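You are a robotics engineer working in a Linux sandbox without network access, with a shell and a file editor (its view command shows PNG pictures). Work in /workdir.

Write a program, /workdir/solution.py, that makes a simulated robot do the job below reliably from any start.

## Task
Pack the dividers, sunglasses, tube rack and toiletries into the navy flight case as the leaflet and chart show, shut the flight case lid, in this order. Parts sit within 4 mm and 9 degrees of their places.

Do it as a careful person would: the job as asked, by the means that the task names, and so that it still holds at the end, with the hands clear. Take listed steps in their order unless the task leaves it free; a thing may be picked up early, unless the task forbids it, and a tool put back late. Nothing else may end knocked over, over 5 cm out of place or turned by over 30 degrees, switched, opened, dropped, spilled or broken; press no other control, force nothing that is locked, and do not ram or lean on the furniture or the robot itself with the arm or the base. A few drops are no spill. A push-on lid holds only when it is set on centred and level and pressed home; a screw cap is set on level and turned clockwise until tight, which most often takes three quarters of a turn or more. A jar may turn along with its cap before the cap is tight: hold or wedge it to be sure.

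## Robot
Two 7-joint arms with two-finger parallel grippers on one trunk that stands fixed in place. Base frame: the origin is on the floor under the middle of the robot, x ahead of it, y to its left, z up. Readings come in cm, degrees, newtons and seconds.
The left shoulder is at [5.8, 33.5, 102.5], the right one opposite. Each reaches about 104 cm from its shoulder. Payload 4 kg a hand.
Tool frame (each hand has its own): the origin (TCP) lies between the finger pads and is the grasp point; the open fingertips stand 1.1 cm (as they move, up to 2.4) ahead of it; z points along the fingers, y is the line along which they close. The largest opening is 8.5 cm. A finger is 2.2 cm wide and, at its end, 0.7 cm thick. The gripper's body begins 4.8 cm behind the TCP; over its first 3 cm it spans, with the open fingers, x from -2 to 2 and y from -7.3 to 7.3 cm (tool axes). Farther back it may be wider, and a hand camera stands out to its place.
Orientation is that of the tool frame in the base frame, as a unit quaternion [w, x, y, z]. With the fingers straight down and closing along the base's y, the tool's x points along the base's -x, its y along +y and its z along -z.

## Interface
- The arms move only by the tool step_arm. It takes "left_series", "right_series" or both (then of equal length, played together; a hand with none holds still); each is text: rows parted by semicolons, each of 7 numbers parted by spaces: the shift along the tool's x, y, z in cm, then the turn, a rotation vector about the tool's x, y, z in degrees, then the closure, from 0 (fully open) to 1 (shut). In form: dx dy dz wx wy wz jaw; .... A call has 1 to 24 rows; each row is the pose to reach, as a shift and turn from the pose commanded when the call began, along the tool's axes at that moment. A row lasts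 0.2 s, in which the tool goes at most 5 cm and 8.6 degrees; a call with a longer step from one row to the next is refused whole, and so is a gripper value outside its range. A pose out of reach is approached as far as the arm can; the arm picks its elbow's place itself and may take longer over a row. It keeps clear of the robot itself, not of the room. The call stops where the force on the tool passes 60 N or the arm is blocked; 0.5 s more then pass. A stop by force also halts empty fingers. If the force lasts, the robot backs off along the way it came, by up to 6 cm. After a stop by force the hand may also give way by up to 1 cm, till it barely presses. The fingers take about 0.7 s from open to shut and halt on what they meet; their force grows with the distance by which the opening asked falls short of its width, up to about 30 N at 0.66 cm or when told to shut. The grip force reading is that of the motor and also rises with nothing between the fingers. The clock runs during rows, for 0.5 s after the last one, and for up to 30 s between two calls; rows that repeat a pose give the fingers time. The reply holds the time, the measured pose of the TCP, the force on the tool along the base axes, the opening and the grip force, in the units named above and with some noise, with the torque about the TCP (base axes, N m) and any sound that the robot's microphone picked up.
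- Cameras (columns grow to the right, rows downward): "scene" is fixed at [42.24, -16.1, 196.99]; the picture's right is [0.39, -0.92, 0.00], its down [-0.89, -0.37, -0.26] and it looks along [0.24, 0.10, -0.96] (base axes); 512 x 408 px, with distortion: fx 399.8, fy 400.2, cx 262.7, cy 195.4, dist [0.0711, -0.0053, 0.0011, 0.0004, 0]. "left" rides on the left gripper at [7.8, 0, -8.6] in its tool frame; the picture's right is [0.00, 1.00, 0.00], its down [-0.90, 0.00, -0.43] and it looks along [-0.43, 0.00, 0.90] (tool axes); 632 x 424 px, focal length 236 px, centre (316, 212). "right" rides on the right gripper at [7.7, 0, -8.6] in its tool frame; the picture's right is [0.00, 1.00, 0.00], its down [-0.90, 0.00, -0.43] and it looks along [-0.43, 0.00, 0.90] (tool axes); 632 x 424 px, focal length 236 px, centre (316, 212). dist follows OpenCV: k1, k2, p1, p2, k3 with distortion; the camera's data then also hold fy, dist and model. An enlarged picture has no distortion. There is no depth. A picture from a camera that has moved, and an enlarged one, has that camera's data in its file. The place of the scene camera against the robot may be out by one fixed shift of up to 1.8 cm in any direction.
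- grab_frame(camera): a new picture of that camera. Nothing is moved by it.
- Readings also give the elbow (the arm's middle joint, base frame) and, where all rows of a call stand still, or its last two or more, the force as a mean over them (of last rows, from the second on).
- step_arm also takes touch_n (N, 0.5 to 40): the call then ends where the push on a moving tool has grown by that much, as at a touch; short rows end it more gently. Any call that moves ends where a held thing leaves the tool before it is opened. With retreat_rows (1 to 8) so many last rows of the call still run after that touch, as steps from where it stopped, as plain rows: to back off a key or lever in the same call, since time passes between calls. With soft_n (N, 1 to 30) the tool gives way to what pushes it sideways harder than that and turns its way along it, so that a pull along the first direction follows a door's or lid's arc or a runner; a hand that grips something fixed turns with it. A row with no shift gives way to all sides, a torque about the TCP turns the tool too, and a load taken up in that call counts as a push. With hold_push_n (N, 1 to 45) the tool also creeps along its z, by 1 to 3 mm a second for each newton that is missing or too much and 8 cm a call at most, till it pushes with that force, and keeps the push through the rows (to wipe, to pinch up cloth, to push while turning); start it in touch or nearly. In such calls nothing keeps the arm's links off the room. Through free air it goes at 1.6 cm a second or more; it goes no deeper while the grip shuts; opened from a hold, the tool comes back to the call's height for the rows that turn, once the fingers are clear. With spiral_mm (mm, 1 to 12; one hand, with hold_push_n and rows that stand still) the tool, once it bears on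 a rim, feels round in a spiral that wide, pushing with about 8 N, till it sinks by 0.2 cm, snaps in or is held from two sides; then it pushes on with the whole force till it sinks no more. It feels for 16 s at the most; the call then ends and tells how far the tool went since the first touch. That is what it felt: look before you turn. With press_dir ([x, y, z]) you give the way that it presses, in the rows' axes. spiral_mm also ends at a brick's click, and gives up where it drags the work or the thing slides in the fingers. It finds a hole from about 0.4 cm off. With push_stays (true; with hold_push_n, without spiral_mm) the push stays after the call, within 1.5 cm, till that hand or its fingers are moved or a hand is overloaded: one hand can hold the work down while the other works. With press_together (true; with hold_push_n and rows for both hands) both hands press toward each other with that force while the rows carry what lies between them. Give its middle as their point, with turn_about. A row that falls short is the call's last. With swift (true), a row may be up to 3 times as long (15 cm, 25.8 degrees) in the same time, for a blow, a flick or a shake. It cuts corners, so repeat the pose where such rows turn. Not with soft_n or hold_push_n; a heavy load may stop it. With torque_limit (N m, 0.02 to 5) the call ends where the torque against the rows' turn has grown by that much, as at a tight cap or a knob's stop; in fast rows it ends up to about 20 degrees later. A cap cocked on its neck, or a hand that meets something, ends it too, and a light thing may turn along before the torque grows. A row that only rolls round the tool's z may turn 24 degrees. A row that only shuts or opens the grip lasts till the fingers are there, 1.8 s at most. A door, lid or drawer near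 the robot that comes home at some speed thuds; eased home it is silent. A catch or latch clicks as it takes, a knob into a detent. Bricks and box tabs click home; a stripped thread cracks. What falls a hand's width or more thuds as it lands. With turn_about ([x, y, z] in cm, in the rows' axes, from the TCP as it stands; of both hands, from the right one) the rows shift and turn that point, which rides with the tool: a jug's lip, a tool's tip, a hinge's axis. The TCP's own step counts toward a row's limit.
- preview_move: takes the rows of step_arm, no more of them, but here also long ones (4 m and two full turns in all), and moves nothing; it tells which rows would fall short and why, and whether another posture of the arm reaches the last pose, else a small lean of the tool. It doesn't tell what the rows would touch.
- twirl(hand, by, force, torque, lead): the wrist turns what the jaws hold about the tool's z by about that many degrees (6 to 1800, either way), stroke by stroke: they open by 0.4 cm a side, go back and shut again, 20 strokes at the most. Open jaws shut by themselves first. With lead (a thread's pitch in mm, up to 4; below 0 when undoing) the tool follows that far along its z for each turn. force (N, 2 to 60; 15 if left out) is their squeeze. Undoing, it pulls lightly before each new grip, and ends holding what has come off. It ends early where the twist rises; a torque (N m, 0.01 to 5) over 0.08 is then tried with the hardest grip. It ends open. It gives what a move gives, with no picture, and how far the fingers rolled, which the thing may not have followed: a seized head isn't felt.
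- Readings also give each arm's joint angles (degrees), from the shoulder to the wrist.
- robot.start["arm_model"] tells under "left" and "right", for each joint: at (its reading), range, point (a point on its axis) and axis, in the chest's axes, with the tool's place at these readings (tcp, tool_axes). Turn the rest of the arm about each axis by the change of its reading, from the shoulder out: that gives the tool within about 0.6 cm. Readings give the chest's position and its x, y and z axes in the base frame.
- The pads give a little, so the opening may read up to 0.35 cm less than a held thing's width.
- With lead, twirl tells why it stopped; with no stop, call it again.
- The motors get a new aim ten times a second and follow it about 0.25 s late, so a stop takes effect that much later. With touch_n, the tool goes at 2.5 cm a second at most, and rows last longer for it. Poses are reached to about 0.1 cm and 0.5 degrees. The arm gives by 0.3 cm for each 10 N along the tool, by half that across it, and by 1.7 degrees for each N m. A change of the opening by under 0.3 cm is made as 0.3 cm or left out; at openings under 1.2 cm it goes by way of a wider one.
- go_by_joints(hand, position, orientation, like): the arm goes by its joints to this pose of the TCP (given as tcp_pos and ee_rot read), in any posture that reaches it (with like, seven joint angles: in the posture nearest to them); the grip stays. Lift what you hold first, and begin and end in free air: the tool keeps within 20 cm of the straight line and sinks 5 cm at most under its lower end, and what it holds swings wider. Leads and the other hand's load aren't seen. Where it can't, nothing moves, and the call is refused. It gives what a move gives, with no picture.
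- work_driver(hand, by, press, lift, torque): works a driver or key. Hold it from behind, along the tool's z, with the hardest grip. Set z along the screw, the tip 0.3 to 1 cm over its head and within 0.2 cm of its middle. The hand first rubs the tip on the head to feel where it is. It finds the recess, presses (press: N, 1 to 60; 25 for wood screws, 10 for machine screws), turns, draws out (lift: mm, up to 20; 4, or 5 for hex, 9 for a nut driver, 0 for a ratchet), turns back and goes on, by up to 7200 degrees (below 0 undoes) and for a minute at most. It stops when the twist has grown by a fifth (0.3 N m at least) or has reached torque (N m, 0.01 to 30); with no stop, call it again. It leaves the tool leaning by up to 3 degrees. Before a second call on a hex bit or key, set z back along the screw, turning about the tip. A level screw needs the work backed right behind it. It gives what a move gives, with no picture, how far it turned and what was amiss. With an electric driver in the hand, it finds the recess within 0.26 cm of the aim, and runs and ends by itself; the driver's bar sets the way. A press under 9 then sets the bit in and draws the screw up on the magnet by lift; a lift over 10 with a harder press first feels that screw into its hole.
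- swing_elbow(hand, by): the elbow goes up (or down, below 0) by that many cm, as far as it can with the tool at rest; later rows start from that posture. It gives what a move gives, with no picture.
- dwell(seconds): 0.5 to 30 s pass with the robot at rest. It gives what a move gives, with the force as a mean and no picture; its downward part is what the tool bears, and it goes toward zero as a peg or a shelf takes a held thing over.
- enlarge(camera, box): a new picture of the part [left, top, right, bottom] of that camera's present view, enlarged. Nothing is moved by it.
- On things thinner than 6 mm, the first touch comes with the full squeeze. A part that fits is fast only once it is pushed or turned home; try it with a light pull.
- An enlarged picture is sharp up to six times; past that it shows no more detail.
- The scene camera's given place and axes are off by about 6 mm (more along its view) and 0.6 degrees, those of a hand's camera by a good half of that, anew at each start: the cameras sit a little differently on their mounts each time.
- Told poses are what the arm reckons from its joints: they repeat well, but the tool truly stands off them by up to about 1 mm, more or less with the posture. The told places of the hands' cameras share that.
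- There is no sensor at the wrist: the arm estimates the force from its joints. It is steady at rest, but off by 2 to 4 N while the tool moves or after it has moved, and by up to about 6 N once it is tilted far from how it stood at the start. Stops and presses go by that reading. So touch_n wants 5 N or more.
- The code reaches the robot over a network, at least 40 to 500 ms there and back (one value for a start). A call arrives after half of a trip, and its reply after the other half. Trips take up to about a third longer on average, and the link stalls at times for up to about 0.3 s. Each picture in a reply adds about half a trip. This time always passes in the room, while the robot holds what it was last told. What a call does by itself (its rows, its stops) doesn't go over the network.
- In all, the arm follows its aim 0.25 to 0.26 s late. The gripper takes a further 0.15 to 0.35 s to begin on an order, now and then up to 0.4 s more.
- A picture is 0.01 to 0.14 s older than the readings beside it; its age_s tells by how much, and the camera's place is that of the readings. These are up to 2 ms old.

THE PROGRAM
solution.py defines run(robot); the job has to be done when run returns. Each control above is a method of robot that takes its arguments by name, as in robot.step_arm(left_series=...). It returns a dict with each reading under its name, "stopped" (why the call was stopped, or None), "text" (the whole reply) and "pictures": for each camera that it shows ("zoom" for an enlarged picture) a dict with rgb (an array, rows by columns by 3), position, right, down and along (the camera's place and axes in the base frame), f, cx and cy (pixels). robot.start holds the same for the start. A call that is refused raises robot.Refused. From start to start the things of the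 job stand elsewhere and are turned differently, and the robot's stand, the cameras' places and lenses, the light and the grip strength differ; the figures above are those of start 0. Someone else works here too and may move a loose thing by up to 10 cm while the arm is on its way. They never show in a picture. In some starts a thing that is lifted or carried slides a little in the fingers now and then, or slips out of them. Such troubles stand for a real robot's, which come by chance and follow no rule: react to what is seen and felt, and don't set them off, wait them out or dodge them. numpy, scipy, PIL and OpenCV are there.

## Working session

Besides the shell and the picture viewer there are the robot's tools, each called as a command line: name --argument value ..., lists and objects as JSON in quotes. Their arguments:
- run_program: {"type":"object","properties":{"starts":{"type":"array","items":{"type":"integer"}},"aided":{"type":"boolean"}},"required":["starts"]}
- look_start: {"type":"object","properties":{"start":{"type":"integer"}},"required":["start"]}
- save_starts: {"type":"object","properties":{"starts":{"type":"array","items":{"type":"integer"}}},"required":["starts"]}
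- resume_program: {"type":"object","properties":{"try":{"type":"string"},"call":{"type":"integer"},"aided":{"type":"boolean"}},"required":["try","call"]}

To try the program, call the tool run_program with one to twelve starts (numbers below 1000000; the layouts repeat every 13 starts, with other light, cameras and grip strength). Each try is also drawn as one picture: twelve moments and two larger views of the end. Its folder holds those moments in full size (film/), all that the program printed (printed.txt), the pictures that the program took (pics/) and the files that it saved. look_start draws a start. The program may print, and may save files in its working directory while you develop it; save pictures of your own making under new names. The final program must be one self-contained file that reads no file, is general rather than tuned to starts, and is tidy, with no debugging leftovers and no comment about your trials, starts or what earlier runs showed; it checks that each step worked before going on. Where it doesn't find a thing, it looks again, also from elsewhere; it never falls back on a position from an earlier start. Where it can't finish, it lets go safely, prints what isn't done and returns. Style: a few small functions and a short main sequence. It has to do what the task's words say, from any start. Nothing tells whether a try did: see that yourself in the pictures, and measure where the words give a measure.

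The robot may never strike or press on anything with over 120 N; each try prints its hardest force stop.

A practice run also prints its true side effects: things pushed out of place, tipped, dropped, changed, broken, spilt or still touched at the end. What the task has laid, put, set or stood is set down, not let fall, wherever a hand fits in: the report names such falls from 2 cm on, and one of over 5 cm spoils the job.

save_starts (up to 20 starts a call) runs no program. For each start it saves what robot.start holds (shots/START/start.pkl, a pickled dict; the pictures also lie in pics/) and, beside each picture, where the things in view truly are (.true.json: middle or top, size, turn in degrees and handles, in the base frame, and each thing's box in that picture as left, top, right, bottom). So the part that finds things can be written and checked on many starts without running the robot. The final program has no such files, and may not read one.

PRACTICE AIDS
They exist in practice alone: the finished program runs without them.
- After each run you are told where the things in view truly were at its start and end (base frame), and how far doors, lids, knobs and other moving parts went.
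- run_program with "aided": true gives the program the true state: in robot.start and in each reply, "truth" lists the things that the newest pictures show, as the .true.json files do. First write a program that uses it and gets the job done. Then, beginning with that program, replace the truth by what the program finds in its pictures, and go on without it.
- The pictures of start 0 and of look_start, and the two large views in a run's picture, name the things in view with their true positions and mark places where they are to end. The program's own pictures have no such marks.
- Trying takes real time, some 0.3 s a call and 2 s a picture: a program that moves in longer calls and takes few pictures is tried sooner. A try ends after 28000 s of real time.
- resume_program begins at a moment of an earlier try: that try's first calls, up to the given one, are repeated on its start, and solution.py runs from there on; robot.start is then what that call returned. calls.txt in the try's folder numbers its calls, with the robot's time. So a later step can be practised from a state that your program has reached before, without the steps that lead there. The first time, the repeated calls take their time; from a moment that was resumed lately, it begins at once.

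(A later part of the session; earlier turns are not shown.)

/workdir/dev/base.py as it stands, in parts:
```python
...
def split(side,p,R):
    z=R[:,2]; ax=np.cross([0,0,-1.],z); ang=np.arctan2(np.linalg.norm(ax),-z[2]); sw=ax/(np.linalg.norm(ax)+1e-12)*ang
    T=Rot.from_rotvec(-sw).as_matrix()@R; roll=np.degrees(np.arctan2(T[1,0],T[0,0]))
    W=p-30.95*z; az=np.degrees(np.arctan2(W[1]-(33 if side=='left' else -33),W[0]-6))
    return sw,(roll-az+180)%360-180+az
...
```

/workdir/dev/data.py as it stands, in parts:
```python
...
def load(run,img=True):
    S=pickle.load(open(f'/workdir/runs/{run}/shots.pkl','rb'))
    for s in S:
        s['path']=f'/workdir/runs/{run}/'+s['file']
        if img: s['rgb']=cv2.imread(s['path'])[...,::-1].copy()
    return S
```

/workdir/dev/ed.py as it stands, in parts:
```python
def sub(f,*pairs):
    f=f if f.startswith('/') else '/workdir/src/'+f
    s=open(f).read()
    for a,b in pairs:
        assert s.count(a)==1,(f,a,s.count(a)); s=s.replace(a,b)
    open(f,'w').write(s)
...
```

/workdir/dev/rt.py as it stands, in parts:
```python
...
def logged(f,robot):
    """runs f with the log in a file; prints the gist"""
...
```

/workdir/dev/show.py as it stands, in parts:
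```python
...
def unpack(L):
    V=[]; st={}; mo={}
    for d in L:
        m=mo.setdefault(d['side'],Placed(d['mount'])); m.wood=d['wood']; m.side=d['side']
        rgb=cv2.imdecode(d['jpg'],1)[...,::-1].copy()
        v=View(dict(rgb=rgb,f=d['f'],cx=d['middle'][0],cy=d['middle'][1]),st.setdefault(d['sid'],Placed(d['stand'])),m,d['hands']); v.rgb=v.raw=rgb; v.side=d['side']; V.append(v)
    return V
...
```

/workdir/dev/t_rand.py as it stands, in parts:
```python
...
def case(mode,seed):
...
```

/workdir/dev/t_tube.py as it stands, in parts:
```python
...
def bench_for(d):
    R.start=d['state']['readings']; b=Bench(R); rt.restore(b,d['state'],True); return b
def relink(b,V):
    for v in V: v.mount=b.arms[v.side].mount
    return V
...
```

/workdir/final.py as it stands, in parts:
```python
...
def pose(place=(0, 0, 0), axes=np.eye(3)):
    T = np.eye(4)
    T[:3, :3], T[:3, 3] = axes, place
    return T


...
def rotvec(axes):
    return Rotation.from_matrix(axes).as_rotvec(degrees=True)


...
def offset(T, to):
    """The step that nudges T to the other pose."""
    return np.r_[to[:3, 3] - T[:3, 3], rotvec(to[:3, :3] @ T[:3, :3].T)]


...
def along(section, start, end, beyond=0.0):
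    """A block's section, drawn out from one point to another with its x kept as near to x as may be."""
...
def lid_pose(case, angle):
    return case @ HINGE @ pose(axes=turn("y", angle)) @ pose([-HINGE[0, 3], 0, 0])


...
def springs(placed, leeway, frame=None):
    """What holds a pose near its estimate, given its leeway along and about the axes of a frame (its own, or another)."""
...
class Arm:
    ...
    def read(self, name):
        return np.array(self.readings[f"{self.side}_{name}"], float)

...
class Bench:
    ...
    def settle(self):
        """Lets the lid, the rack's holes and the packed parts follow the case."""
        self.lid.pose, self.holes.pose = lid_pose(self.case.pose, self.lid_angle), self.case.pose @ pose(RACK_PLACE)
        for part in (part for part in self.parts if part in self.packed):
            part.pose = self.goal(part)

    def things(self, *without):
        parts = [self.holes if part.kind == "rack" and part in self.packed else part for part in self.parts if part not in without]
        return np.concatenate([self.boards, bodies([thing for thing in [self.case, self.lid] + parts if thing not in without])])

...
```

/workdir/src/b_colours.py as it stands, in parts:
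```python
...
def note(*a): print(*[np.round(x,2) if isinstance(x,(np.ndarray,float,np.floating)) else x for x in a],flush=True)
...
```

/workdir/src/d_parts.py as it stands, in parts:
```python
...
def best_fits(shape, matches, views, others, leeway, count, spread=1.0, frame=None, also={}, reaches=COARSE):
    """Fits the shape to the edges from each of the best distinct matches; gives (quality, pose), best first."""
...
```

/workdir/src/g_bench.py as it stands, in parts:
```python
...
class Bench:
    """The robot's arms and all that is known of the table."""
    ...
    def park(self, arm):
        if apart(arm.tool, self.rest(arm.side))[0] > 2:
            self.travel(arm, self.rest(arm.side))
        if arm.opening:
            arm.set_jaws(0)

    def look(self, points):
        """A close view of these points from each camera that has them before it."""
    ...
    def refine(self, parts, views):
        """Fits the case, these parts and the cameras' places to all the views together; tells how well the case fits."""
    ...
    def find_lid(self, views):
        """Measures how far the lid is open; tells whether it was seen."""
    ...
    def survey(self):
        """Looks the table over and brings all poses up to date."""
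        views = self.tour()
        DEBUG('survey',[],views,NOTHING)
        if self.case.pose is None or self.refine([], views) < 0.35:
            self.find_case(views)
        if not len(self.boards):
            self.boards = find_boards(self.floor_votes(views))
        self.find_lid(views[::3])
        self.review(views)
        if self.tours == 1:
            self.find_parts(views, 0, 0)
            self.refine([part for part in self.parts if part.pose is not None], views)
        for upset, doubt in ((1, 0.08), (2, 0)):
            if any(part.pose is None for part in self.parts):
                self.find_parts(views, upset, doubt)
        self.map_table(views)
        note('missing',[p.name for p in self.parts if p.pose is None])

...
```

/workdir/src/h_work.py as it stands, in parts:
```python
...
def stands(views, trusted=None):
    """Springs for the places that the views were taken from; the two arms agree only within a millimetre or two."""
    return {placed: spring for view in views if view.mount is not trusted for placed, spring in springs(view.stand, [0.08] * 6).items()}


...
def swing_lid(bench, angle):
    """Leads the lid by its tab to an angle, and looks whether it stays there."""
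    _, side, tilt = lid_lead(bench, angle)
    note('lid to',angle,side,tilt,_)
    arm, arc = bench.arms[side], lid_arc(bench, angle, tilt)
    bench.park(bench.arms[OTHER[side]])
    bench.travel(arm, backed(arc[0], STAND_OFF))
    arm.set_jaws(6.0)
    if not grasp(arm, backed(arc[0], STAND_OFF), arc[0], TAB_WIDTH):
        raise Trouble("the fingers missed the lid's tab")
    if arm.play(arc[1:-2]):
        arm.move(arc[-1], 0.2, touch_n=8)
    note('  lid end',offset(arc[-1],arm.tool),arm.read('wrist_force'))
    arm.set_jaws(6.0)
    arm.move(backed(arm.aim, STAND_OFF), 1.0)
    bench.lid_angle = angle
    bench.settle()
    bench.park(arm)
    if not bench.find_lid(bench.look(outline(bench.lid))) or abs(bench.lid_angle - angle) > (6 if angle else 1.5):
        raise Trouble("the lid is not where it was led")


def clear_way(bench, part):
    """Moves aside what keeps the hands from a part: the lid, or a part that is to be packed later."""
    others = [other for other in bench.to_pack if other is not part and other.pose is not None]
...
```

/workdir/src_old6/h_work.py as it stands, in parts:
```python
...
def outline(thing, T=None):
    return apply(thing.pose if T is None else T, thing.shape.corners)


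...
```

```bash
cd /workdir/src; cat e_arm.py; cat ../dev/t_tube.py | head -70; cat ../dev/drv_full.py; cat ../dev/build.py; cat ../dev/ed.py
```

```text
from d_parts import *
# ---------------------------------------------------------------- the arms


class Arm:
    """One arm with its camera. Its load is the part that it holds, and hold is that part's pose in the tool frame."""

    def __init__(self, robot, side, readings):
        self.robot, self.side, self.readings = robot, side, readings
        self.mount, self.aim = Placed(CAMERA), self.tool
        self.opening, self.load, self.hold = JAWS, None, None

    def read(self, name):
        return np.array(self.readings[f"{self.side}_{name}"], float)

    @property
    def tool(self):
        return pose(self.read("tcp_pos"), Rotation.from_quat(np.roll(self.read("ee_rot"), -1)).as_matrix())

    @property
    def width(self):
        return round(float(np.clip(self.read("width"), 0, JAWS)), 1)

    @property
    def cargo(self):
        """The load's body in the tool frame."""
        return moved(self.hold, self.load.shape.body) if self.load else NOTHING

    @property
    def body(self):
        return np.concatenate([moved(self.tool, hand_body(self.width)), arm_chain(self.side, self.read("joint angles"))[1]])

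    def drive(self, target, control, **arguments):
        """One call that is to end at a pose; tells whether it ran to its end, and minds the load."""
        self.readings.update(getattr(self.robot, control)(**arguments))
        stop = self.readings["stopped"] or ""
        note('   stop',stop[:110]) if stop else 0
        self.aim = self.tool if stop or (apart(self.tool, target) > [0.6, 3]).any() else between(target, self.tool, 4)[0]
        if part := self.load:
            part.pose = self.tool @ self.hold
            if "left the tool" in stop or self.read("width") < 0.08:
                self.readings.update(self.robot.dwell(seconds=1.0))
                note('   width',self.read("width"))
                if self.read("width") < 0.08:
                    self.load = part.pose = None
                raise Trouble(f"the {part.name} slipped in the fingers")
        return not stop

    def play(self, poses, **options):
        """Goes through these poses; tells whether nothing stopped it."""
        for first in range(0, len(poses), 24):
            some = poses[first:first + 24]
            steps = [offset(np.eye(4), inv(self.aim) @ T) for T in some]
            rows = ";".join(" ".join(f"{value:.3f}" for value in (*step, 1 - self.opening / JAWS)) for step in steps)
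            if not self.drive(some[-1], "step_arm", **{f"{self.side}_series": rows}, **options):
                return False
        return True

    def move(self, target, stride=1.5, **options):
        """Goes straight to a pose; tells whether nothing stopped it."""
        count = int(max(apart(self.aim, target) / [stride, min(3 * stride, 6)])) + 1
        return self.play(between(self.aim, target, count), **options)

    def feel(self, target, stride=0.4):
        """Goes gently to a pose or till it touches, making sure of a touch; gives the way that is left."""
        if not self.move(target, stride, touch_n=6) and apart(self.tool, target)[0] > 0.6:
            self.move(nudged(self.aim, np.r_[0.4 * unit(self.aim[:3, 3] - target[:3, 3]), 0, 0, 0]))
            self.move(target, min(stride, 0.2), touch_n=8)
        return apart(self.tool, target)[0]

    def set_jaws(self, opening):
        self.opening = float(np.clip(opening, 0, JAWS))
        self.play([self.aim])

    def swing(self, start, end):
        """The tool's poses and the forearm's bodies while the joints go from one posture to another."""
        count = 2 + int(abs(np.subtract(end, start)) @ [1.2, 1.2, 1, 1, 0.7, 0.7, 0.5] / 3)
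        return [arm_chain(self.side, joints) for joints in np.linspace(start, end, count)]

    def route(self, target, obstacles, waypoints):
        """The postures that lead to a tool pose by a short way that is well clear of the obstacles, and keeps a load low over the table."""
        start, end, body = self.read("joint angles"), posture(self.side, target), np.concatenate([hand_body(self.width), self.cargo])
        if end is None:
            raise Trouble(f"the {self.side} arm cannot reach there")

        def gap(tool, forearm):
            return gaps(np.concatenate([moved(tool, body), forearm]), obstacles).min()

        @lru_cache(None)
        def risk(a, b):
            total = 0.0
            for tool, forearm in self.swing(a, b):
                wanted = min(1.5, *(room - 0.3 * abs(room) - 0.05 + apart(tool, T) @ [0.08, 0.015] for T, room in ends))
                have = gap(tool, forearm)
                if have < min(wanted, 0.2):
                    return NEVER
                total += 300 * max(wanted - have, 0) ** 2 + bool(self.load) * (0.4 * max(tool[2, 3] - top, 0) + max(front - tool[0, 3], 0))
            return total

        ends = [(chain[0], gap(*chain)) for chain in (arm_chain(self.side, start), arm_chain(self.side, end))]
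        top, front = max(self.tool[2, 3], target[2, 3]) + 2, min(self.tool[0, 3], target[0, 3], 57)
        halfway = pose((self.tool + target)[:3, 3] / 2, arm_chain(self.side, (start + end) / 2)[0][:3, :3])
        middles = waypoints + [lifted(self.side, halfway, height) for height in (0, 4, 9)]
        firsts, lasts = ([lifted(self.side, T, 5), lifted(self.side, T, 12), backed(T, 10), shifted(T, (-12, 0, 4)), shifted(T, (-5, 0, 9))]
                         for T in (self.tool, target))
        choices = [[None] + [posture(self.side, T) for T in poses] for poses in (firsts, middles, lasts)]
        routes = {tuple(tuple(q) for q in (start, *vias, end) if q is not None) for vias in itertools.product(*choices)}
        cost, route = cheapest([((abs(np.diff(route, axis=0)).max(1) + 25).sum(), route) for route in routes],
                               lambda route: (sum(map(risk, route, route[1:])), route))
        note('   route',cost,len(route or ()),[round(float(e[1]),2) for e in ends]) if cost>600 else 0
        if route is None:
            raise Trouble(f"the {self.side} arm finds no clear way")
        return np.array(route)

    def travel(self, target, obstacles, waypoints):
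        """Goes by the joints to a tool pose in free air, and comes to rest there."""
        route = self.route(target, obstacles, waypoints)
        legs = [q for a, b in zip(route, route[1:]) for q in np.linspace(a, b, 2 + int(abs(b - a).max() / 60))[1:]]
        for joints in legs:
            T = target if joints is legs[-1] else arm_chain(self.side, joints)[0]
            orientation = np.roll(Rotation.from_matrix(T[:3, :3]).as_quat(), 1).tolist()
            try:
                ran = self.drive(T, "go_by_joints", hand=self.side, position=T[:3, 3].tolist(), orientation=orientation, like=joints.tolist())
            except self.robot.Refused:
                note('   refused',self.read("joint angles"),joints)
                ran = self.play([tool for tool, _ in self.swing(self.read("joint angles"), joints)])
            if not ran:
                raise Trouble(f"the {self.side} arm was stopped on its way")
        self.drive(target, "dwell", seconds=1.0)

    def pictures(self, boxes, others):
        """Views of these parts of the camera's field, all from one stand."""
        stand, hands = Placed(self.tool), np.concatenate([self.body[:14], others])
        shots = [self.robot.enlarge(camera=self.side, box=[float(edge) for edge in box])["pictures"]["zoom"] for box in boxes]
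        return [View(shot, stand, self.mount, hands) for shot in shots]

    def frame(self, points):
        """The part of the camera's field that holds these points."""
        local = apply(inv(self.tool @ self.mount.pose), points)
        pixels = np.clip(local[:, :2] / np.maximum(local[:, 2:], 1) * FOCAL + FIELD / 2, 0, FIELD)
        half = FIELD / 2 * np.clip(((np.ptp(pixels, axis=0) + 16) / FIELD).max(), 1 / 6, 1)
        middle = np.clip((pixels.min(0) + pixels.max(0)) / 2, half, FIELD - half)
        return np.r_[middle - half, middle + half]
"""re-measures tubes in dumps; prints hold against square"""
from show import *
import rt,sys
from h_work import *
class R:
    start={}
def bench_for(d):
    R.start=d['state']['readings']; b=Bench(R); rt.restore(b,d['state'],True); return b
def relink(b,V):
    for v in V: v.mount=b.arms[v.side].mount
    return V
def dumps(run,tag,kind=None):
    for f in sorted(glob.glob(folder(run)+'/d*.pkl')):
        d=pickle.load(open(f,'rb'))
        if d['tag']==tag and (kind is None or next(p for p in PLIST if p.name==d['things'][0][0]).kind in kind): yield int(f[-7:-4]),d
PLIST=packing_list()
if __name__=='__main__':
  import h_work
  h_work.note=lambda *a:0
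  out=[]
  for run in sys.argv[1:]:
    for n,d in dumps(run,'measure',['tube']):
        b=bench_for(d); V=relink(b,unpack(d['views'])); arm=next(a for a in b.arms.values() if a.load); part=arm.load
        if arm.width>2: continue
        b.look=lambda p:V
        old=inv(arm.tool)@part.pose
        def desc(H):
            x=H[:3,0]*np.sign(H[:3,0]@np.cross([0,1,0],H[:3,2]))
            top=apply(H,[0,0,part.shape.corners[:,2].max()-1.6])
            return np.r_[np.degrees(np.arcsin(x[1])),np.degrees(np.arcsin(H[1,2])),top,np.degrees(np.arctan2(H[0,2],-H[2,2])),H[:3,3]]
        # square start
        H=arm.hold; D=desc(H); top=part.shape.corners[:,2].max()-1.6
        ax=turn('y',-D[5])@np.diag([1,-1,-1.]); arm.hold=pose(D[2:5]*[1,0,1]-ax[:,2]*top,ax)
        holder=b.holder(part) if len(d['things'])>1 else None
        try: measure(b,arm,holder,[arm.hold])
        except Trouble as e: print(e)
        new=desc(arm.hold); out.append(np.r_[desc(old),new])
        if '-v' in os.environ.get('V',''): print(run,n,part.name[:5],arm.side[0],len(V),'old',desc(old)[:6].round(1),'new',new[:6].round(2),new[6:].round(2))
  o=np.array(out); print(len(o),'old rms twist,lean,y',np.sqrt((o[:,[0,1,3]]**2).mean(0)),'new',np.sqrt((o[:,[9,10,12]]**2).mean(0)))
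import sys; sys.path.insert(0,'/workdir/dev')
import rt
def run(robot): rt.logged(rt.h_work.run,robot)
"""joins the sources into the self-contained program"""
import re,pickle,sys,ast,numpy as np
def source(name): return open('/workdir/src/%s.py'%name).read()
def colours():
    names=re.search(r"COLOURS=(\[.*\])",source('b_colours')).group(1); names=eval(names)
    rows=sorted(pickle.load(open('/workdir/dev/colours.pkl','rb')),key=lambda r:names.index(r[0]))
    out=['# ---------------------------------------------------------------- colours','',
         "# Each colour against the table top, as a cloud in shades(): its weight, its mean, and the lower",
         "# triangle of the Cholesky factor of its covariance.",'PALETTE = [']
    for name,share,mean,cov in rows:
        L=np.linalg.cholesky(cov)[np.tril_indices(3)]
        out.append('    ("%s", %g, (%s), (%s)),'%(name,round(share,3),', '.join('%.3f'%v for v in mean),', '.join('%.4f'%v for v in L)))
    assert list(dict.fromkeys(r[0] for r in rows))==names
    return '\n'.join(out+[']','COLOURS = list(dict.fromkeys(name for name, *_ in PALETTE))',''])
def strip(text):
    keep=[]
    for line in text.split('\n'):
        s=line.strip()
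        if re.match(r'from [a-h]_\w+ import \*',s) or s.startswith(('note(','DEBUG(','before=','if colour_odds() is None')): continue
        keep.append(line)
    return '\n'.join(keep).strip('\n')+'\n'
parts=[strip(source('a_geometry')),colours()]+[strip(source(n)) for n in 'b_shapes c_vision d_parts e_arm f_plan g_bench h_work'.split()]
text='\n\n'.join(parts)
old='''    for name, share, mean, cov in colour_odds():
        off = grid - mean
        odds[COLOURS.index(name)] += share * (1 + (off @ np.linalg.inv(cov) * off).sum(1) / 8) ** -5.5 / np.sqrt(np.linalg.det(cov))
'''
new='''    for name, share, mean, (a, b, c, d, e, f) in PALETTE:
        off = np.linalg.solve([[a, 0, 0], [b, c, 0], [d, e, f]], (grid - mean).T)
        odds[COLOURS.index(name)] += share * (1 + (off ** 2).sum(0) / 8) ** -5.5 / (a * c * f)
'''
assert text.count(old)==1; text=text.replace(old,new)
assert not re.search(r'\bnote\(|DEBUG|HOOK|\bang\(|pickle|open\(|colour_odds',text)
ast.parse(text); open(sys.argv[1] if sys.argv[1:] else '/workdir/final.py','w').write(text); print(len(text.split('\n')),'lines')
def sub(f,*pairs):
    f=f if f.startswith('/') else '/workdir/src/'+f
    s=open(f).read()
    for a,b in pairs:
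        assert s.count(a)==1,(f,a,s.count(a)); s=s.replace(a,b)
    open(f,'w').write(s)
def cut(f,a,b):
    s=open('/workdir/src/'+f).read(); i=s.index(a); return s[i:s.index(b,i)] if b else s[i:]
```

```bash
cd /workdir/runs; for r in 024_start68 024_start62 024_start64; do echo == $r; grep -n -A6 "lid to" $r/log.txt | cut -c1-170 | head -40; done; cat ../dev/rt.py
```

```text
== 024_start68
94:lid to 54.0 right 38 1.42
95-  gripped 4.4 of 4.3 41.1 [-0.6  2.2 -2.1]
96-  lid end [-0.04  0.02  0.09  0.14 -0.05  0.02] [-1.   2.2 -1. ]
97-lid 0.47 53.29 #45@716
98-tube rack right at [94.58 -3.21 75.81] grip [-0.   -1.12  4.18] 4.0 2.0 t55 h50 r50 cost 3.08 5.5
99-  confirm 0.87 [0.15 0.13] #46@726
100-  gripped 4.0 of 4.0 41.4 [-1.5  1.5 -3.5]
--
102:lid to 100.0 left 38 1.42
103-  gripped 4.4 of 4.3 41.5 [-0.2 -0.7  3. ]
104-  lid end [ 0.05 -0.02 -0.01  0.1  -0.63  0.12] [ 0.  -1.7 -6. ]
105-lid 0.51 98.92 #48@795
106-  put t54 h89 r90 ease 0.0 gap 0.88 reach 62.39
107-   holder 0.4 157.37 [ 1.05 -0.03  0.01  0.07] 
108-  measure [0.86 0.62] hold [-0.36  0.    0.23 -0.15  0.06  0.17] #49@802
--
290:lid to 0 right 38 1.42
291-  gripped 4.4 of 4.3 41.9 [ 0.   0.8 -3.3]
292-  lid end [-0.01  0.1   0.32  0.15 -0.04  0.16] [-4.2  2.3  1. ]
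293-lid 0.45 0.15 #128@1715
294-All is packed and the lid is shut.
== 024_start62
158:lid to 54.0 right 38 1.42
159-  gripped 4.39 of 4.3 30.7 [ 0.3  0.  -1.1]
160-  lid end [-0.21  0.    0.18  0.23  0.11 -0.02] [-2.8 -1.6  5.8]
161-lid 0.54 53.69 #81@883
162-lip balm right at [94.16 -8.54 77.14] grip [1.07 0.   6.27] 2.4 0.0 t46 h46 r-133 cost 1.36 4.7
163-  confirm 0.76 [0.27 1.56] #82@903
164-  gripped 2.4 of 2.4 30.0 [ 0.4  1.6 -1.6]
--
166:lid to 100.0 left 38 1.42
167-  gripped 4.39 of 4.3 30.7 [0.3 4.5 4.7]
168-  lid end [-0.08  0.06 -0.03 -0.1  -0.04 -0.14] [-1.8  4.   1.4]
169-lid 0.55 98.79 #84@982
170-  put t47 h-35 r145 ease 0.0 gap 0.76 reach 55.09
171-  measure [0.61 0.85] hold [ 0.01 -0.03  0.07 -0.04  1.17 -0.15] #85@996
172-  measure [0.36 0.73] hold [ 0.01 -0.01  0.01  0.05  0.62 -0.22] #86@998
--
243:lid to 0 right 38 1.42
244-  gripped 4.39 of 4.3 30.5 [-3.2 -1.5 -1.6]
245-  lid end [ 0.07 -0.05  0.48 -0.03 -0.03 -0.17] [ 2.6 -3.8 -0.5]
246-lid 0.4 0.08 #115@1405
247-All is packed and the lid is shut.
== 024_start64
125:lid to 54.0 right 38 1.42
126-  gripped 4.39 of 4.3 23.4 [0.6 0.8 3.2]
127-  lid end [-0.02  0.01  0.12  0.1  -0.06 -0.04] [-0.2 -0.9  5.5]
128-lid 0.42 54.19 #66@693
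129-face wash right at [ 92.18 -18.16  77.94] grip [0.   0.85 5.71] 2.9 1.0 t34 h33 r-146 cost 0.51 6.4
130-  confirm 0.78 [0.25 1.73] #67@714
131-  gripped 3.08 of 2.9 23.1 [-0.7 -0.5  3. ]
--
133:lid to 100.0 left 38 1.42
134-  gripped 4.39 of 4.3 22.8 [-1.3 -0.8  1.4]
135-  lid end [-0.16 -0.03 -0.04  0.03  0.29 -0.19] [-4.2 -0.2 -1.9]
136-lid 0.47 99.47 #69@791
137-  put t32 h90 r-89 stage [ 68.36 -27.69  79.67] gap 1.65 reach 63.44
138-  measure [0.53] hold [-0.01  0.03  0.02 -0.53  1.09 -0.13] #70@805
139-  measure [0.55] hold [-0.   -0.    0.01 -0.11  0.26  0.06] #71@807
--
286:lid to 0 right 38 1.42
287-  gripped 4.39 of 4.3 22.9 [-0.5  1.1  2.5]
288-  lid end [-0.02  0.01  0.36 -0.06 -0.06 -0.04] [-2.2  0.6  7.6]
289-lid 0.37 0.15 #127@1523
290-All is packed and the lid is shut.
"""run-time helpers for development"""
import os,sys,pickle,time,traceback
os.environ['OMP_NUM_THREADS']=os.environ['OPENBLAS_NUM_THREADS']='1'
sys.path.insert(0,'/workdir/src')
import h_work
from h_work import *
cv2.setNumThreads(1)
np.set_printoptions(precision=2,suppress=True,linewidth=200)
def pack_views(views):
    return [dict(jpg=cv2.imencode('.jpg',v.rgb[...,::-1],[cv2.IMWRITE_JPEG_QUALITY,97,cv2.IMWRITE_JPEG_SAMPLING_FACTOR,cv2.IMWRITE_JPEG_SAMPLING_FACTOR_444])[1],f=v.f,middle=v.middle,stand=v.stand.pose,sid=id(v.stand),mount=v.mount.pose,side=v.mount.side,wood=v.mount.wood,hands=v.hands) for v in views]
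N=[0]; B=[]
def state(b): return dict(case=b.case.pose,lid=b.lid_angle,poses=[p.pose for p in b.parts],packed=[b.parts.index(p) for p in b.packed],tours=b.tours,walls=b.walls,level=b.level,boards=b.boards,bare=b.bare,tumbled=[p.tumbled for p in b.parts],
    arms={s:dict(mount=a.mount.pose,wood=getattr(a.mount,'wood',None),opening=a.opening,load=a.load and b.parts.index(a.load),hold=a.hold) for s,a in b.arms.items()},readings={k:v for k,v in b.arms['left'].readings.items() if k not in('pictures','arm_model')})
def floor(b):
    if b.level is None: return
    b.floor=Votes([], (44, -66, b.level + 0.2), (112, 66, b.level + 0.5), 0.4, NOTHING)
    if b.bare is not None and b.bare.shape[1]==3:
        m=np.zeros(b.floor.size[:2],np.uint8)
        for c,r in zip(b.floor.cells(b.bare),b.bare[:,2]): cv2.circle(m,(int(c[1]),int(c[0])),int(r/.4),1,-1)
        b.bare=m|cv2.dilate(b.floor.covered([p for p in b.to_pack if p.pose is not None and outline(p)[:,2].min()<b.level+.3]),np.ones((7,7)))
def restore(b,S,readings=False):
    b.case.pose,b.lid_angle,b.tours,b.walls,b.level,b.boards,b.bare=[S[k] for k in 'case lid tours walls level boards bare'.split()]
    for p,T in zip(b.parts,S['poses']): p.pose=T
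    b.packed=[b.parts[i] for i in S['packed']]
    for p,t in zip(b.parts,S.get('tumbled',[])): p.tumbled=t
    floor(b)
    for s,a in b.arms.items():
        d=S['arms'][s]; a.mount.pose,a.mount.wood,a.opening,a.hold=d['mount'],d['wood'],d['opening'],d['hold']; a.load=None if d['load'] is None else b.parts[d['load']]
        if readings: a.readings.update(S['readings']); a.aim=a.tool
    if b.case.pose is not None: b.lid.pose=lid_pose(b.case.pose,b.lid_angle); b.holes.pose=b.case.pose@pose(RACK_PLACE)
def debug(tag,things,views,others):
    N[0]+=1
    pickle.dump(dict(tag=tag,things=[(getattr(t,'name','lid' if tag=='lid' else 'case'),t.pose) for t in things],views=pack_views(views),others=others,state=state(B[-1])),open('d%03d.pkl'%N[0],'wb')); return '#%d@%d'%(N[0],B[-1].arms['left'].readings['time'])
init=Bench.__init__
def bench_init(b,robot):
    init(b,robot); B.append(b)
    for s,a in b.arms.items(): a.mount.side=s
Bench.__init__=bench_init
def number(): return int(os.getcwd().split('start')[-1].split('_')[0])
def preload(b,k):
    b.case.pose,ms,st,P,b.boards,b.walls,b.bare=pickle.load(open('/workdir/dev/cache/all%d.pkl'%k,'rb')); b.level=b.case.pose[2,3]; b.tours=1; b.settle()
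    b.walls[0]=block(40,150,-99,99,0,b.level)[0]
    for p,T in zip(b.parts,P): p.pose=T
    floor(b)
    for s,(m,w) in pickle.load(open('/workdir/dev/cache/mounts%d.pkl'%k,'rb')).items(): b.arms[s].mount.wood=w; b.arms[s].mount.pose=m
def logged(f,robot):
    """runs f with the log in a file; prints the gist"""
    HOOK['debug']=debug; t0=time.time()
    with open('log.txt','w') as o:
        old=sys.stdout; sys.stdout=o
        try: f(robot)
        except Exception: print('CRASH'); traceback.print_exc(file=o)
        sys.stdout=old
    L=open('log.txt').read().split('\n'); print(*[l for l in L if l.startswith(('Looking','Not done','All is','CRASH'))],'caught',sum('CAUGHT' in l for l in L),'real %d cpu %d MB %d'%(time.time()-t0,time.process_time(),__import__('resource').getrusage(0).ru_maxrss//1024))
```

```bash
cd /workdir/dev; export OMP_NUM_THREADS=1 OPENBLAS_NUM_THREADS=1; cp -r ../src ../src_old9; grep -n "COARSE\b.*=\|FLAT.*=\|LID_OPEN.*=" ../src/*.py | head; grep -n "LID_OPEN" ../src/*.py | cut -c1-170
cat > t_x.py <<'E'
from t_tube import *
import h_work,g_bench
g_bench.note=lambda *a:0
import re
for f in sorted(glob.glob('/workdir/runs/024_start*')):
    run='024_'+f.split('start')[-1]
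    L=open(f+'/log.txt').read().split('\n')
    for i,l in enumerate(L):
        if l.startswith('  lid end'):
            m=re.search(r'#(\d+)',L[i+1]); d=pickle.load(open(f+'/d%03d.pkl'%int(m.group(1)),'rb'))
            b=bench_for(d); V=relink(b,unpack(d['views'])); old=b.case.pose
            q=fit([b.case],V,springs(b.case,[.5,.5,.03,.01,.01,1]),COARSE,b.things(b.case))[b.case]
            b.settle(); a=b.lid_angle
            g=[(1,lid_pose(b.case.pose,a))]
            ql,T=best_fits(b.lid.shape,g,V,b.things(b.lid),[0.05,0.05,0.05,0.01,3,0.01],99,0,b.case.pose@HINGE)[0]
            print(run,len(V),'led',round(a),L[i+1][:16],'case',np.round(q,2),offset(old,b.case.pose)[[0,1,2,5]],'lid',round(ql,2),round(rotvec((inv(b.case.pose)@T)[:3,:3])[1],2))
E
python t_x.py
```

```text
../src/b_shapes.py:105:HINGE, LID_OPEN, LID_AJAR = pose([9.8, 0, RIM]), 100.0, 54.0
../src/d_parts.py:7:COARSE, FINE = (0.7, 0.5, 0.3, 0.3, 0.2, 0.1), (0.25, 0.2, 0.15, 0.1, 0.1, 0.06)
../src/d_parts.py:8:SNUG, LOOSE, FLAT = [0.1, 0.06, 0.1, 1.2, 1.5, 1.2], [1, 1, 0.3, 3, 3, 10], [2, 2, 2, 0.01, 0.01, 8]
../src/b_shapes.py:105:HINGE, LID_OPEN, LID_AJAR = pose([9.8, 0, RIM]), 100.0, 54.0
../src/b_shapes.py:136:    halves = [(np.eye(4), (0, RIM), (FLOOR, RIM)), (lid_pose(np.eye(4), LID_OPEN), (0, 7), (0, 6.5))]
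../src/g_bench.py:20:        self.case, self.lid, self.lid_angle = Placed(None, case_shape()), Placed(None, lid_shape()), LID_OPEN
../src/h_work.py:240:    return [backed(pose(apply(lid_pose(case, a), TAB), case[:3, :3] @ tool_axes(np.interp(a, [0, LID_OPEN], [50, tilt]), 0, 0)),
../src/h_work.py:279:    for angle, other in itertools.product((LID_OPEN, LID_AJAR, 0), [None] + nearest):
../src/h_work.py:293:            swing_lid(bench, LID_AJAR if bench.lid_angle > 80 else LID_OPEN)
../src/h_work.py:302:                swing_lid(bench, LID_OPEN)
024_59 2 led 0 lid 0.41 0.03 #1 case [  0.16 101.79] [ 0.18 -0.17  0.   -0.46] lid 0.38 0.33
024_60 2 led 0 lid 0.42 -0.03 # case [  0.16 101.39] [0.16 0.   0.01 0.15] lid 0.43 -0.04
024_61 2 led 0 lid 0.44 0.21 #1 case [  0.21 102.86] [ 0.1  -0.18  0.    0.06] lid 0.44 0.22
024_62 2 led 54 lid 0.54 53.69 # case [  0.62 248.34] [0.   0.19 0.05 0.18] lid 0.54 53.65
024_62 2 led 100 lid 0.55 98.79 # case [  0.62 165.43] [ 0.07  0.2   0.08 -0.33] lid 0.56 98.8
024_62 2 led 0 lid 0.4 0.08 #11 case [  0.26 102.23] [ 0.07 -0.03 -0.    0.15] lid 0.4 -0.02
024_63 2 led 0 lid 0.45 -0.12 # case [  0.17 101.84] [ 0.14 -0.17 -0.    0.07] lid 0.45 -0.13
024_64 2 led 54 lid 0.42 54.19 # case [  0.55 271.38] [ 0.03  0.15  0.08 -0.48] lid 0.4 54.1
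024_64 2 led 100 lid 0.47 99.47 # case [  0.57 175.6 ] [ 0.07  0.11  0.09 -0.17] lid 0.48 99.61
024_64 2 led 0 lid 0.37 0.15 #1 case [  0.24 102.26] [ 0.08 -0.13 -0.01  0.02] lid 0.37 0.13
024_66 2 led 0 lid 0.46 0.15 #1 case [  0.2  100.66] [ 0.12  0.28  0.01 -0.09] lid 0.46 0.19
024_67 2 led 0 lid 0.29 -0.4 #1 case [  0.15 111.18] [ 0.12 -0.03  0.01 -0.03] lid 0.29 -0.36
024_68 2 led 54 lid 0.47 53.29 # case [  0.6  350.41] [0.04 0.01 0.03 0.02] lid 0.46 53.28
024_68 2 led 100 lid 0.51 98.92 # case [  0.62 269.4 ] [ 1.36 -0.09  0.07  0.25] lid 0.52 98.81
024_68 2 led 0 lid 0.45 0.15 #1 case [  0.14 103.03] [0.09 0.22 0.   0.03] lid 0.44 0.16
024_69 2 led 0 lid 0.44 0.02 #1 case [  0.17 102.94] [ 0.22 -0.16  0.    0.16] lid 0.44 -0.0
024_70 2 led 0 lid 0.4 0.03 #12 case [  0.25 103.59] [ 0.18 -0.19  0.   -0.08] lid 0.4 0.05
024_71 2 led 0 lid 0.42 0.11 #1 case [  0.15 103.58] [ 0.15 -0.03  0.01 -0.25] lid 0.41 0.16
```

```bash
cd /workdir/dev; export OMP_NUM_THREADS=1 OPENBLAS_NUM_THREADS=1
python - <<'E'
from ed import *
sub('h_work.py',('''    bench.park(arm)
    if not bench.find_lid(bench.look(outline(bench.lid))) or abs(''','''    bench.park(arm)
    views = bench.look(np.vstack([outline(bench.lid), outline(bench.case)]))
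    if angle:
        before=bench.case.pose
        fit([bench.case], views, stands(views) | springs(bench.case, [0.5, 0.5, 0.001, 0.01, 0.01, 1]), COARSE, bench.things(bench.case))
        note('  case',offset(before,bench.case.pose))
    if not bench.find_lid(views) or abs('''),
('"""Leads the lid by its tab to an angle, and looks whether it stays there."""','"""Leads the lid by its tab to an angle; looks whether it stays there, and whether the case has slid along."""'))
sub('g_bench.py',('''        if self.case.pose is None or self.refine([], views) < 0.35:''','''        if self.case.pose is None or self.refine([], views) < (0.35 if self.lid_angle > 30 else 0.08):'''))
E
cat > ../solution.py <<'E'
import sys; sys.path.insert(0,'/workdir/dev')
import rt
from h_work import *
def main(robot):
    b=Bench(robot); b.survey()
    for a in (0,LID_OPEN,LID_AJAR,LID_OPEN):
        try: swing_lid(b,a)
        except Trouble as e: print('Looking',e)
        if a!=LID_OPEN:
            try: b.survey()
            except Trouble as e: print('Looking',e)
    print('All is',b.case.pose[:3,3],b.lid_angle)
def run(robot): rt.logged(main,robot)
E
```

```text
(no output)
```

run_program --starts '[68,62,64]'

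```text
start 68: the program ran to its end; ended at 635 s after 349 calls; force stops 0; side effects: none; picture: runs/025_start68/film.png
truly, at the start (base frame, cm): tan divider middle [49.1, 22.8, 75.5], turned -90.0 degrees; tan divider middle [59.8, 29.7, 76.1], turned -92.0 degrees; tan divider middle [65.0, 29.5, 76.1], turned -92.0 degrees; folded white sunglasses middle [75.4, 29.1, 77.1], turned -92.0 degrees; folded green sunglasses middle [70.2, 29.3, 77.1], turned -92.0 degrees; folded yellow sunglasses middle [85.2, 26.4, 75.7], turned -86.0 degrees; cream tube rack middle [94.6, -3.2, 76.0], turned 51.0 degrees; sun cream tube middle [59.6, -30.0, 78.4], turned 112.0 degrees; night cream tube middle [58.4, -38.8, 78.1], turned 80.0 degrees; foot cream tube middle [78.6, -36.8, 78.4], turned -23.0 degrees; face wash tube middle [52.2, -35.2, 78.1], turned -19.0 degrees; hand gel bottle middle [63.1, -35.9, 77.7], turned -175.0 degrees; perfume roller middle [65.7, -29.8, 77.6], turned 74.0 degrees; lip balm stick middle [78.6, -28.9, 77.2], turned -60.0 degrees; eye drop bottle middle [53.9, -26.2, 77.0], turned 72.0 degrees; mint tin middle [75.3, -17.9, 75.3], turned -32.0 degrees
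truly, at the end (base frame, cm): tan divider middle [49.1, 22.8, 75.5], turned -90.0 degrees; tan divider middle [59.8, 29.7, 76.1], turned -92.0 degrees; tan divider middle [65.0, 29.5, 76.1], turned -92.0 degrees; folded white sunglasses middle [75.4, 29.1, 77.1], turned -92.0 degrees; folded green sunglasses middle [70.2, 29.3, 77.1], turned -92.0 degrees; folded yellow sunglasses middle [85.2, 26.4, 75.7], turned -86.0 degrees; cream tube rack middle [94.6, -3.2, 76.0], turned 51.0 degrees; sun cream tube middle [59.6, -30.0, 78.4], turned 112.0 degrees; night cream tube middle [58.4, -38.8, 78.1], turned 80.0 degrees; foot cream tube middle [78.6, -36.8, 78.4], turned -23.0 degrees; face wash tube middle [52.2, -35.2, 78.1], turned -19.0 degrees; hand gel bottle middle [63.1, -35.9, 77.7], turned -175.0 degrees; perfume roller middle [65.7, -29.8, 77.6], turned 74.0 degrees; lip balm stick middle [78.6, -28.9, 77.2], turned -60.0 degrees; eye drop bottle middle [53.9, -26.2, 77.0], turned 72.0 degrees; mint tin middle [75.3, -17.9, 75.3], turned -32.0 degrees
Looking the lid is not where it was led Looking the fingers missed the lid's tab All is [71.09 -0.24 73.86] 99.17358226657677 caught 0 real 455 cpu 132 MB 265

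start 62: the program ran to its end; ended at 694 s after 355 calls; force stops 0; side effects: none; picture: runs/025_start62/film.png
truly, at the start (base frame, cm): tan divider middle [52.1, 30.5, 76.1], turned 61.0 degrees; tan divider middle [60.2, 27.0, 76.1], turned -90.0 degrees; tan divider middle [54.8, 8.8, 75.5], turned 90.0 degrees; folded white sunglasses middle [71.8, 41.3, 76.5], turned -12.0 degrees; folded green sunglasses middle [70.3, 24.4, 77.1], turned 95.0 degrees; folded yellow sunglasses middle [89.9, 22.1, 76.5], turned 55.0 degrees; cream tube rack middle [73.7, -24.6, 76.0], turned -90.0 degrees; sun cream tube middle [68.4, -42.3, 78.4], turned 26.0 degrees; night cream tube middle [55.9, -32.3, 78.1], turned 52.0 degrees; foot cream tube middle [66.4, -48.8, 78.4], turned -140.0 degrees; face wash tube middle [84.6, -40.0, 78.1], turned -136.0 degrees; hand gel bottle middle [85.5, -47.2, 77.7], turned -166.0 degrees; perfume roller middle [72.3, -50.3, 77.6], turned 46.0 degrees; eye drop bottle middle [58.9, -27.0, 77.0], turned -164.0 degrees; mint tin middle [75.4, -36.7, 75.3], turned -5.0 degrees; earplug pot middle [57.2, -39.0, 75.5], turned 125.0 degrees
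truly, at the end (base frame, cm): tan divider middle [52.1, 30.5, 76.1], turned 61.0 degrees; tan divider middle [60.2, 27.0, 76.1], turned -90.0 degrees; tan divider middle [54.8, 8.8, 75.5], turned 90.0 degrees; folded white sunglasses middle [71.8, 41.3, 76.5], turned -12.0 degrees; folded green sunglasses middle [70.3, 24.4, 77.1], turned 95.0 degrees; folded yellow sunglasses middle [89.9, 22.1, 76.5], turned 55.0 degrees; cream tube rack middle [73.7, -24.6, 76.0], turned -90.0 degrees; sun cream tube middle [68.4, -42.3, 78.4], turned 26.0 degrees; night cream tube middle [55.9, -32.3, 78.1], turned 52.0 degrees; foot cream tube middle [66.4, -48.8, 78.4], turned -140.0 degrees; face wash tube middle [84.6, -40.0, 78.1], turned -136.0 degrees; hand gel bottle middle [85.5, -47.2, 77.7], turned -166.0 degrees; perfume roller middle [72.3, -50.3, 77.6], turned 46.0 degrees; lip balm stick middle [94.2, -8.6, 77.2], turned 136.0 degrees; eye drop bottle middle [58.9, -27.0, 77.0], turned -164.0 degrees; mint tin middle [75.4, -36.7, 75.3], turned -5.0 degrees
All is [69.38  0.15 74.04] 99.20290748175998 caught 0 real 425 cpu 104 MB 246

start 64: the program ran to its end; ended at 681 s after 358 calls; force stops 0; side effects: none; picture: runs/025_start64/film.png
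truly, at the start (base frame, cm): tan divider middle [55.3, 20.4, 76.1], turned -79.0 degrees; tan divider middle [60.4, 21.4, 76.1], turned -79.0 degrees; tan divider middle [66.2, 18.7, 76.1], turned 101.0 degrees; folded white sunglasses middle [75.7, 24.4, 77.1], turned -79.0 degrees; folded green sunglasses middle [73.1, 18.9, 77.1], turned -77.0 degrees; folded yellow sunglasses middle [87.6, 27.6, 75.4], turned 61.0 degrees; cream tube rack middle [72.8, -28.6, 76.0], turned -88.0 degrees; sun cream tube middle [63.0, -51.0, 78.4], turned 60.0 degrees; night cream tube middle [53.2, -27.4, 78.1], turned 179.0 degrees; foot cream tube middle [76.8, -52.3, 78.4], turned -153.0 degrees; face wash tube middle [92.2, -18.2, 78.1], turned -57.0 degrees; hand gel bottle middle [50.5, -37.7, 77.7], turned -3.0 degrees; perfume roller middle [58.6, -28.8, 77.6], turned -167.0 degrees; lip balm stick middle [65.0, -38.8, 77.2], turned 40.0 degrees; eye drop bottle middle [63.8, -45.0, 77.0], turned 175.0 degrees; mint tin middle [77.2, -42.4, 75.3], turned -55.0 degrees
truly, at the end (base frame, cm): tan divider middle [55.3, 20.4, 76.1], turned -79.0 degrees; tan divider middle [60.4, 21.4, 76.1], turned -79.0 degrees; tan divider middle [66.2, 18.7, 76.1], turned 101.0 degrees; folded white sunglasses middle [75.7, 24.4, 77.1], turned -79.0 degrees; folded green sunglasses middle [73.1, 18.9, 77.1], turned -77.0 degrees; folded yellow sunglasses middle [87.6, 27.6, 75.4], turned 61.0 degrees; cream tube rack middle [72.8, -28.6, 76.0], turned -88.0 degrees; sun cream tube middle [63.0, -51.0, 78.4], turned 60.0 degrees; night cream tube middle [53.2, -27.4, 78.1], turned 179.0 degrees; foot cream tube middle [76.8, -52.3, 78.4], turned -153.0 degrees; face wash tube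 middle [92.2, -18.2, 78.1], turned -57.0 degrees; hand gel bottle middle [50.5, -37.7, 77.7], turned -3.0 degrees; perfume roller middle [58.6, -28.8, 77.6], turned -167.0 degrees; lip balm stick middle [65.0, -38.8, 77.2], turned 40.0 degrees; eye drop bottle middle [63.8, -45.0, 77.0], turned 175.0 degrees; mint tin middle [77.2, -42.4, 75.3], turned -55.0 degrees
All is [68.51 -4.76 73.94] 99.40528419543055 caught 0 real 603 cpu 278 MB 269
```

```bash
cd /workdir/runs; for r in 025_start68 025_start62 025_start64; do echo == $r; cut -c1-150 $r/log.txt | head -60; done
```

```text
== 025_start68
refine 0.59 [68.06 -0.09 73.81]
lid 0.46 99.59 #2@136
  found yellow sunglasses 0 0.61 [85.26 26.35 75.48] [ 0.02 -0.86 -0.51]
refine 0.6 [68.03 -0.09 73.83]
missing []
lid to 0 right 38 1.42
  gripped 4.4 of 4.3 41.3 [ 0.7  2.9 -2.2]
  lid end [ 0.07  0.04  0.35  0.13 -0.4   0.04] [-0.6  1.6  1.7]
lid 0.46 0.16 #3@223
refine 0.28 [68.22 -0.16 74.26]
lid 0.34 -0.7 #5@342
lid 0.34 -0.71 #6@342
  review green sunglasses 0.47 678.45 
  review yellow sunglasses 0.43 601.7 
  found green sunglasses 2 0.49 [70.34 29.39 77.41] [ 0. -0.  1.]
  found yellow sunglasses 2 0.5 [85.44 26.47 75.84] [ 0.02 -0.86 -0.51]
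missing []
lid to 100.0 right 38 1.42
  gripped 4.4 of 4.3 41.7 [-0.1  2.1 -1.4]
  lid end [-0.05  0.03  0.17  0.02 -0.01  0.23] [-1.6  2.3 -9.5]
  case [-0.53 -0.05 -0.   -0.   -0.   -0.13]
lid 0.12 98.95 #7@431
lid 0.15 39.56 #8@431
Looking the lid is not where it was led
lid to 54.0 right 38 1.42
  gripped 0.0 of 4.3 34.0 [ 0.   2.1 -1.7]
  MISSED [-0.04  0.02  0.08]
Looking the fingers missed the lid's tab
refine 0.23 [67.39 -0.14 73.94]
refine 0.6 [70.93 -0.17 73.86]
lid 0.44 99.7 #10@588
missing []
lid to 100.0 right 38 1.42
  gripped 4.4 of 4.3 42.2 [ 1.1  0.5 -2.7]
  lid end [ 0.   -0.01  0.08  0.03 -0.26  0.35] [-0.3 -0.5 -1. ]
  case [ 0.16 -0.07  0.    0.   -0.    0.21]
lid 0.53 99.17 #11@634
All is [71.09 -0.24 73.86] 99.17358226657677
== 025_start62
refine 0.56 [67.92 -0.06 73.89]
lid 0.43 99.36 #2@147
refine 0.64 [67.97 -0.04 73.91]
missing []
lid to 0 right 38 1.23
  gripped 4.39 of 4.3 30.5 [-0.5  0.2 -2.3]
  lid end [-0.1   0.01  0.15 -0.01 -0.05 -0.21] [-4.  -2.4  0.8]
lid 0.45 0.12 #3@237
refine 0.42 [68.29  0.   74.33]
lid 0.37 -0.24 #5@367
  review green sunglasses 0.42 729.2 
  review yellow sunglasses 0.44 727.85 
  found yellow sunglasses 1 0.58 [89.91 22.16 76.94] [ 0.01 -0.01  1.  ]
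  found green sunglasses 2 0.56 [70.5  24.54 77.4 ] [-0.01 -0.    1.  ]
missing []
lid to 100.0 right 38 1.42
  gripped 4.39 of 4.3 30.3 [-2.1 -2.3 -1.5]
  lid end [ 0.03  0.05 -0.06  0.01 -0.06 -0.04] [-3.8  0.4 -7.5]
  case [ 0.95  0.15  0.    0.   -0.    0.02]
lid 0.59 99.17 #6@459
lid to 54.0 right 38 1.42
  gripped 4.39 of 4.3 30.0 [-0.1 -1.2  0.3]
  lid end [-0.03 -0.1   0.24  0.3  -0.05  0.17] [-2.3 -4.3  3.7]
  case [ 0.1   0.06 -0.    0.   -0.    0.23]
lid 0.6 54.49 #7@510
refine 0.62 [69.17  0.13 74.04]
lid 0.37 54.51 #9@638
missing []
lid to 100.0 right 38 1.42
  gripped 4.39 of 4.3 30.5 [-0.4 -1.5 -0.9]
  lid end [ 0.   -0.04 -0.13 -0.03 -0.02 -0.06] [-1.4 -0.5 -5.9]
  case [ 0.21  0.01  0.    0.   -0.    0.19]
lid 0.59 99.2 #10@693
All is [69.38  0.15 74.04] 99.20290748175998
== 025_start64
refine 0.61 [68.02 -4.94 73.85]
lid 0.44 99.65 #2@136
  found yellow sunglasses 0 0.58 [87.53 27.68 75.25] [-0.04  1.   -0.05]
refine 0.61 [68.01 -4.94 73.84]
missing []
lid to 0 right 38 1.42
  gripped 4.39 of 4.3 22.4 [ 1.6 -1.3  2. ]
   stop stopped in row 9 (right hand): the force on the tool changed by as much as was asked; the commanded pose now l
  lid end [ 0.05 -0.    0.41  0.   -0.15 -0.07] [ 1.6 -2.7  4.4]
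lid 0.4 0.26 #3@228
refine 0.37 [68.21 -4.8  74.08]
lid 0.27 0.9 #5@347
lid 0.27 0.93 #6@347
  review divider 0.36 294.11 
  review divider 0.37 279.43 
  review white sunglasses 0.43 719.4 
  review green sunglasses 0.47 812.57 
  review yellow sunglasses 0.48 719.76 
missing ['divider', 'divider', 'white sunglasses', 'green sunglasses', 'yellow sunglasses']
lid to 100.0 right 38 1.42
  gripped 4.39 of 4.3 22.7 [ 1.3 -1.6  2.7]
  lid end [-0.02  0.02 -0.03 -0.11 -0.06  0.25] [ 0.3 -3.5  1.9]
  case [ 0.02  0.14 -0.    0.   -0.    0.34]
lid 0.55 99.58 #7@434
lid to 54.0 right 38 1.42
  gripped 4.39 of 4.3 22.5 [0.6 0.6 1.6]
  lid end [-0.07 -0.17  0.14  0.02 -0.16 -0.17] [-1.7 -5.1  7.1]
  case [ 0.12 -0.04 -0.    0.    0.    0.08]
lid 0.6 54.04 #8@482
refine 0.61 [68.16 -4.8  73.94]
lid 0.42 53.83 #10@600
  found divider 1 0.6 [60.43 21.35 76.11] [-0.   -0.01  1.  ]
  found divider 1 0.58 [66.21 18.71 76.15] [ 0.01 -0.    1.  ]
  found green sunglasses 1 0.59 [73.12 18.95 77.18] [-0.01  0.01  1.  ]
  found white sunglasses 2 0.54 [75.7  24.41 77.16] [0.01 0.   1.  ]
  found yellow sunglasses 2 0.55 [87.58 27.69 75.41] [-0.03  1.   -0.03]
missing []
lid to 100.0 right 38 1.42
  gripped 4.39 of 4.3 22.7 [ 0.4 -0.9  2.1]
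  lid end [-0.03  0.02 -0.01  0.03 -0.06  0.19] [-0.4 -2.7 -4.1]
  case [ 0.35  0.04  0.    0.   -0.    0.09]
lid 0.56 99.41 #11@680
All is [68.51 -4.76 73.94] 99.40528419543055
```

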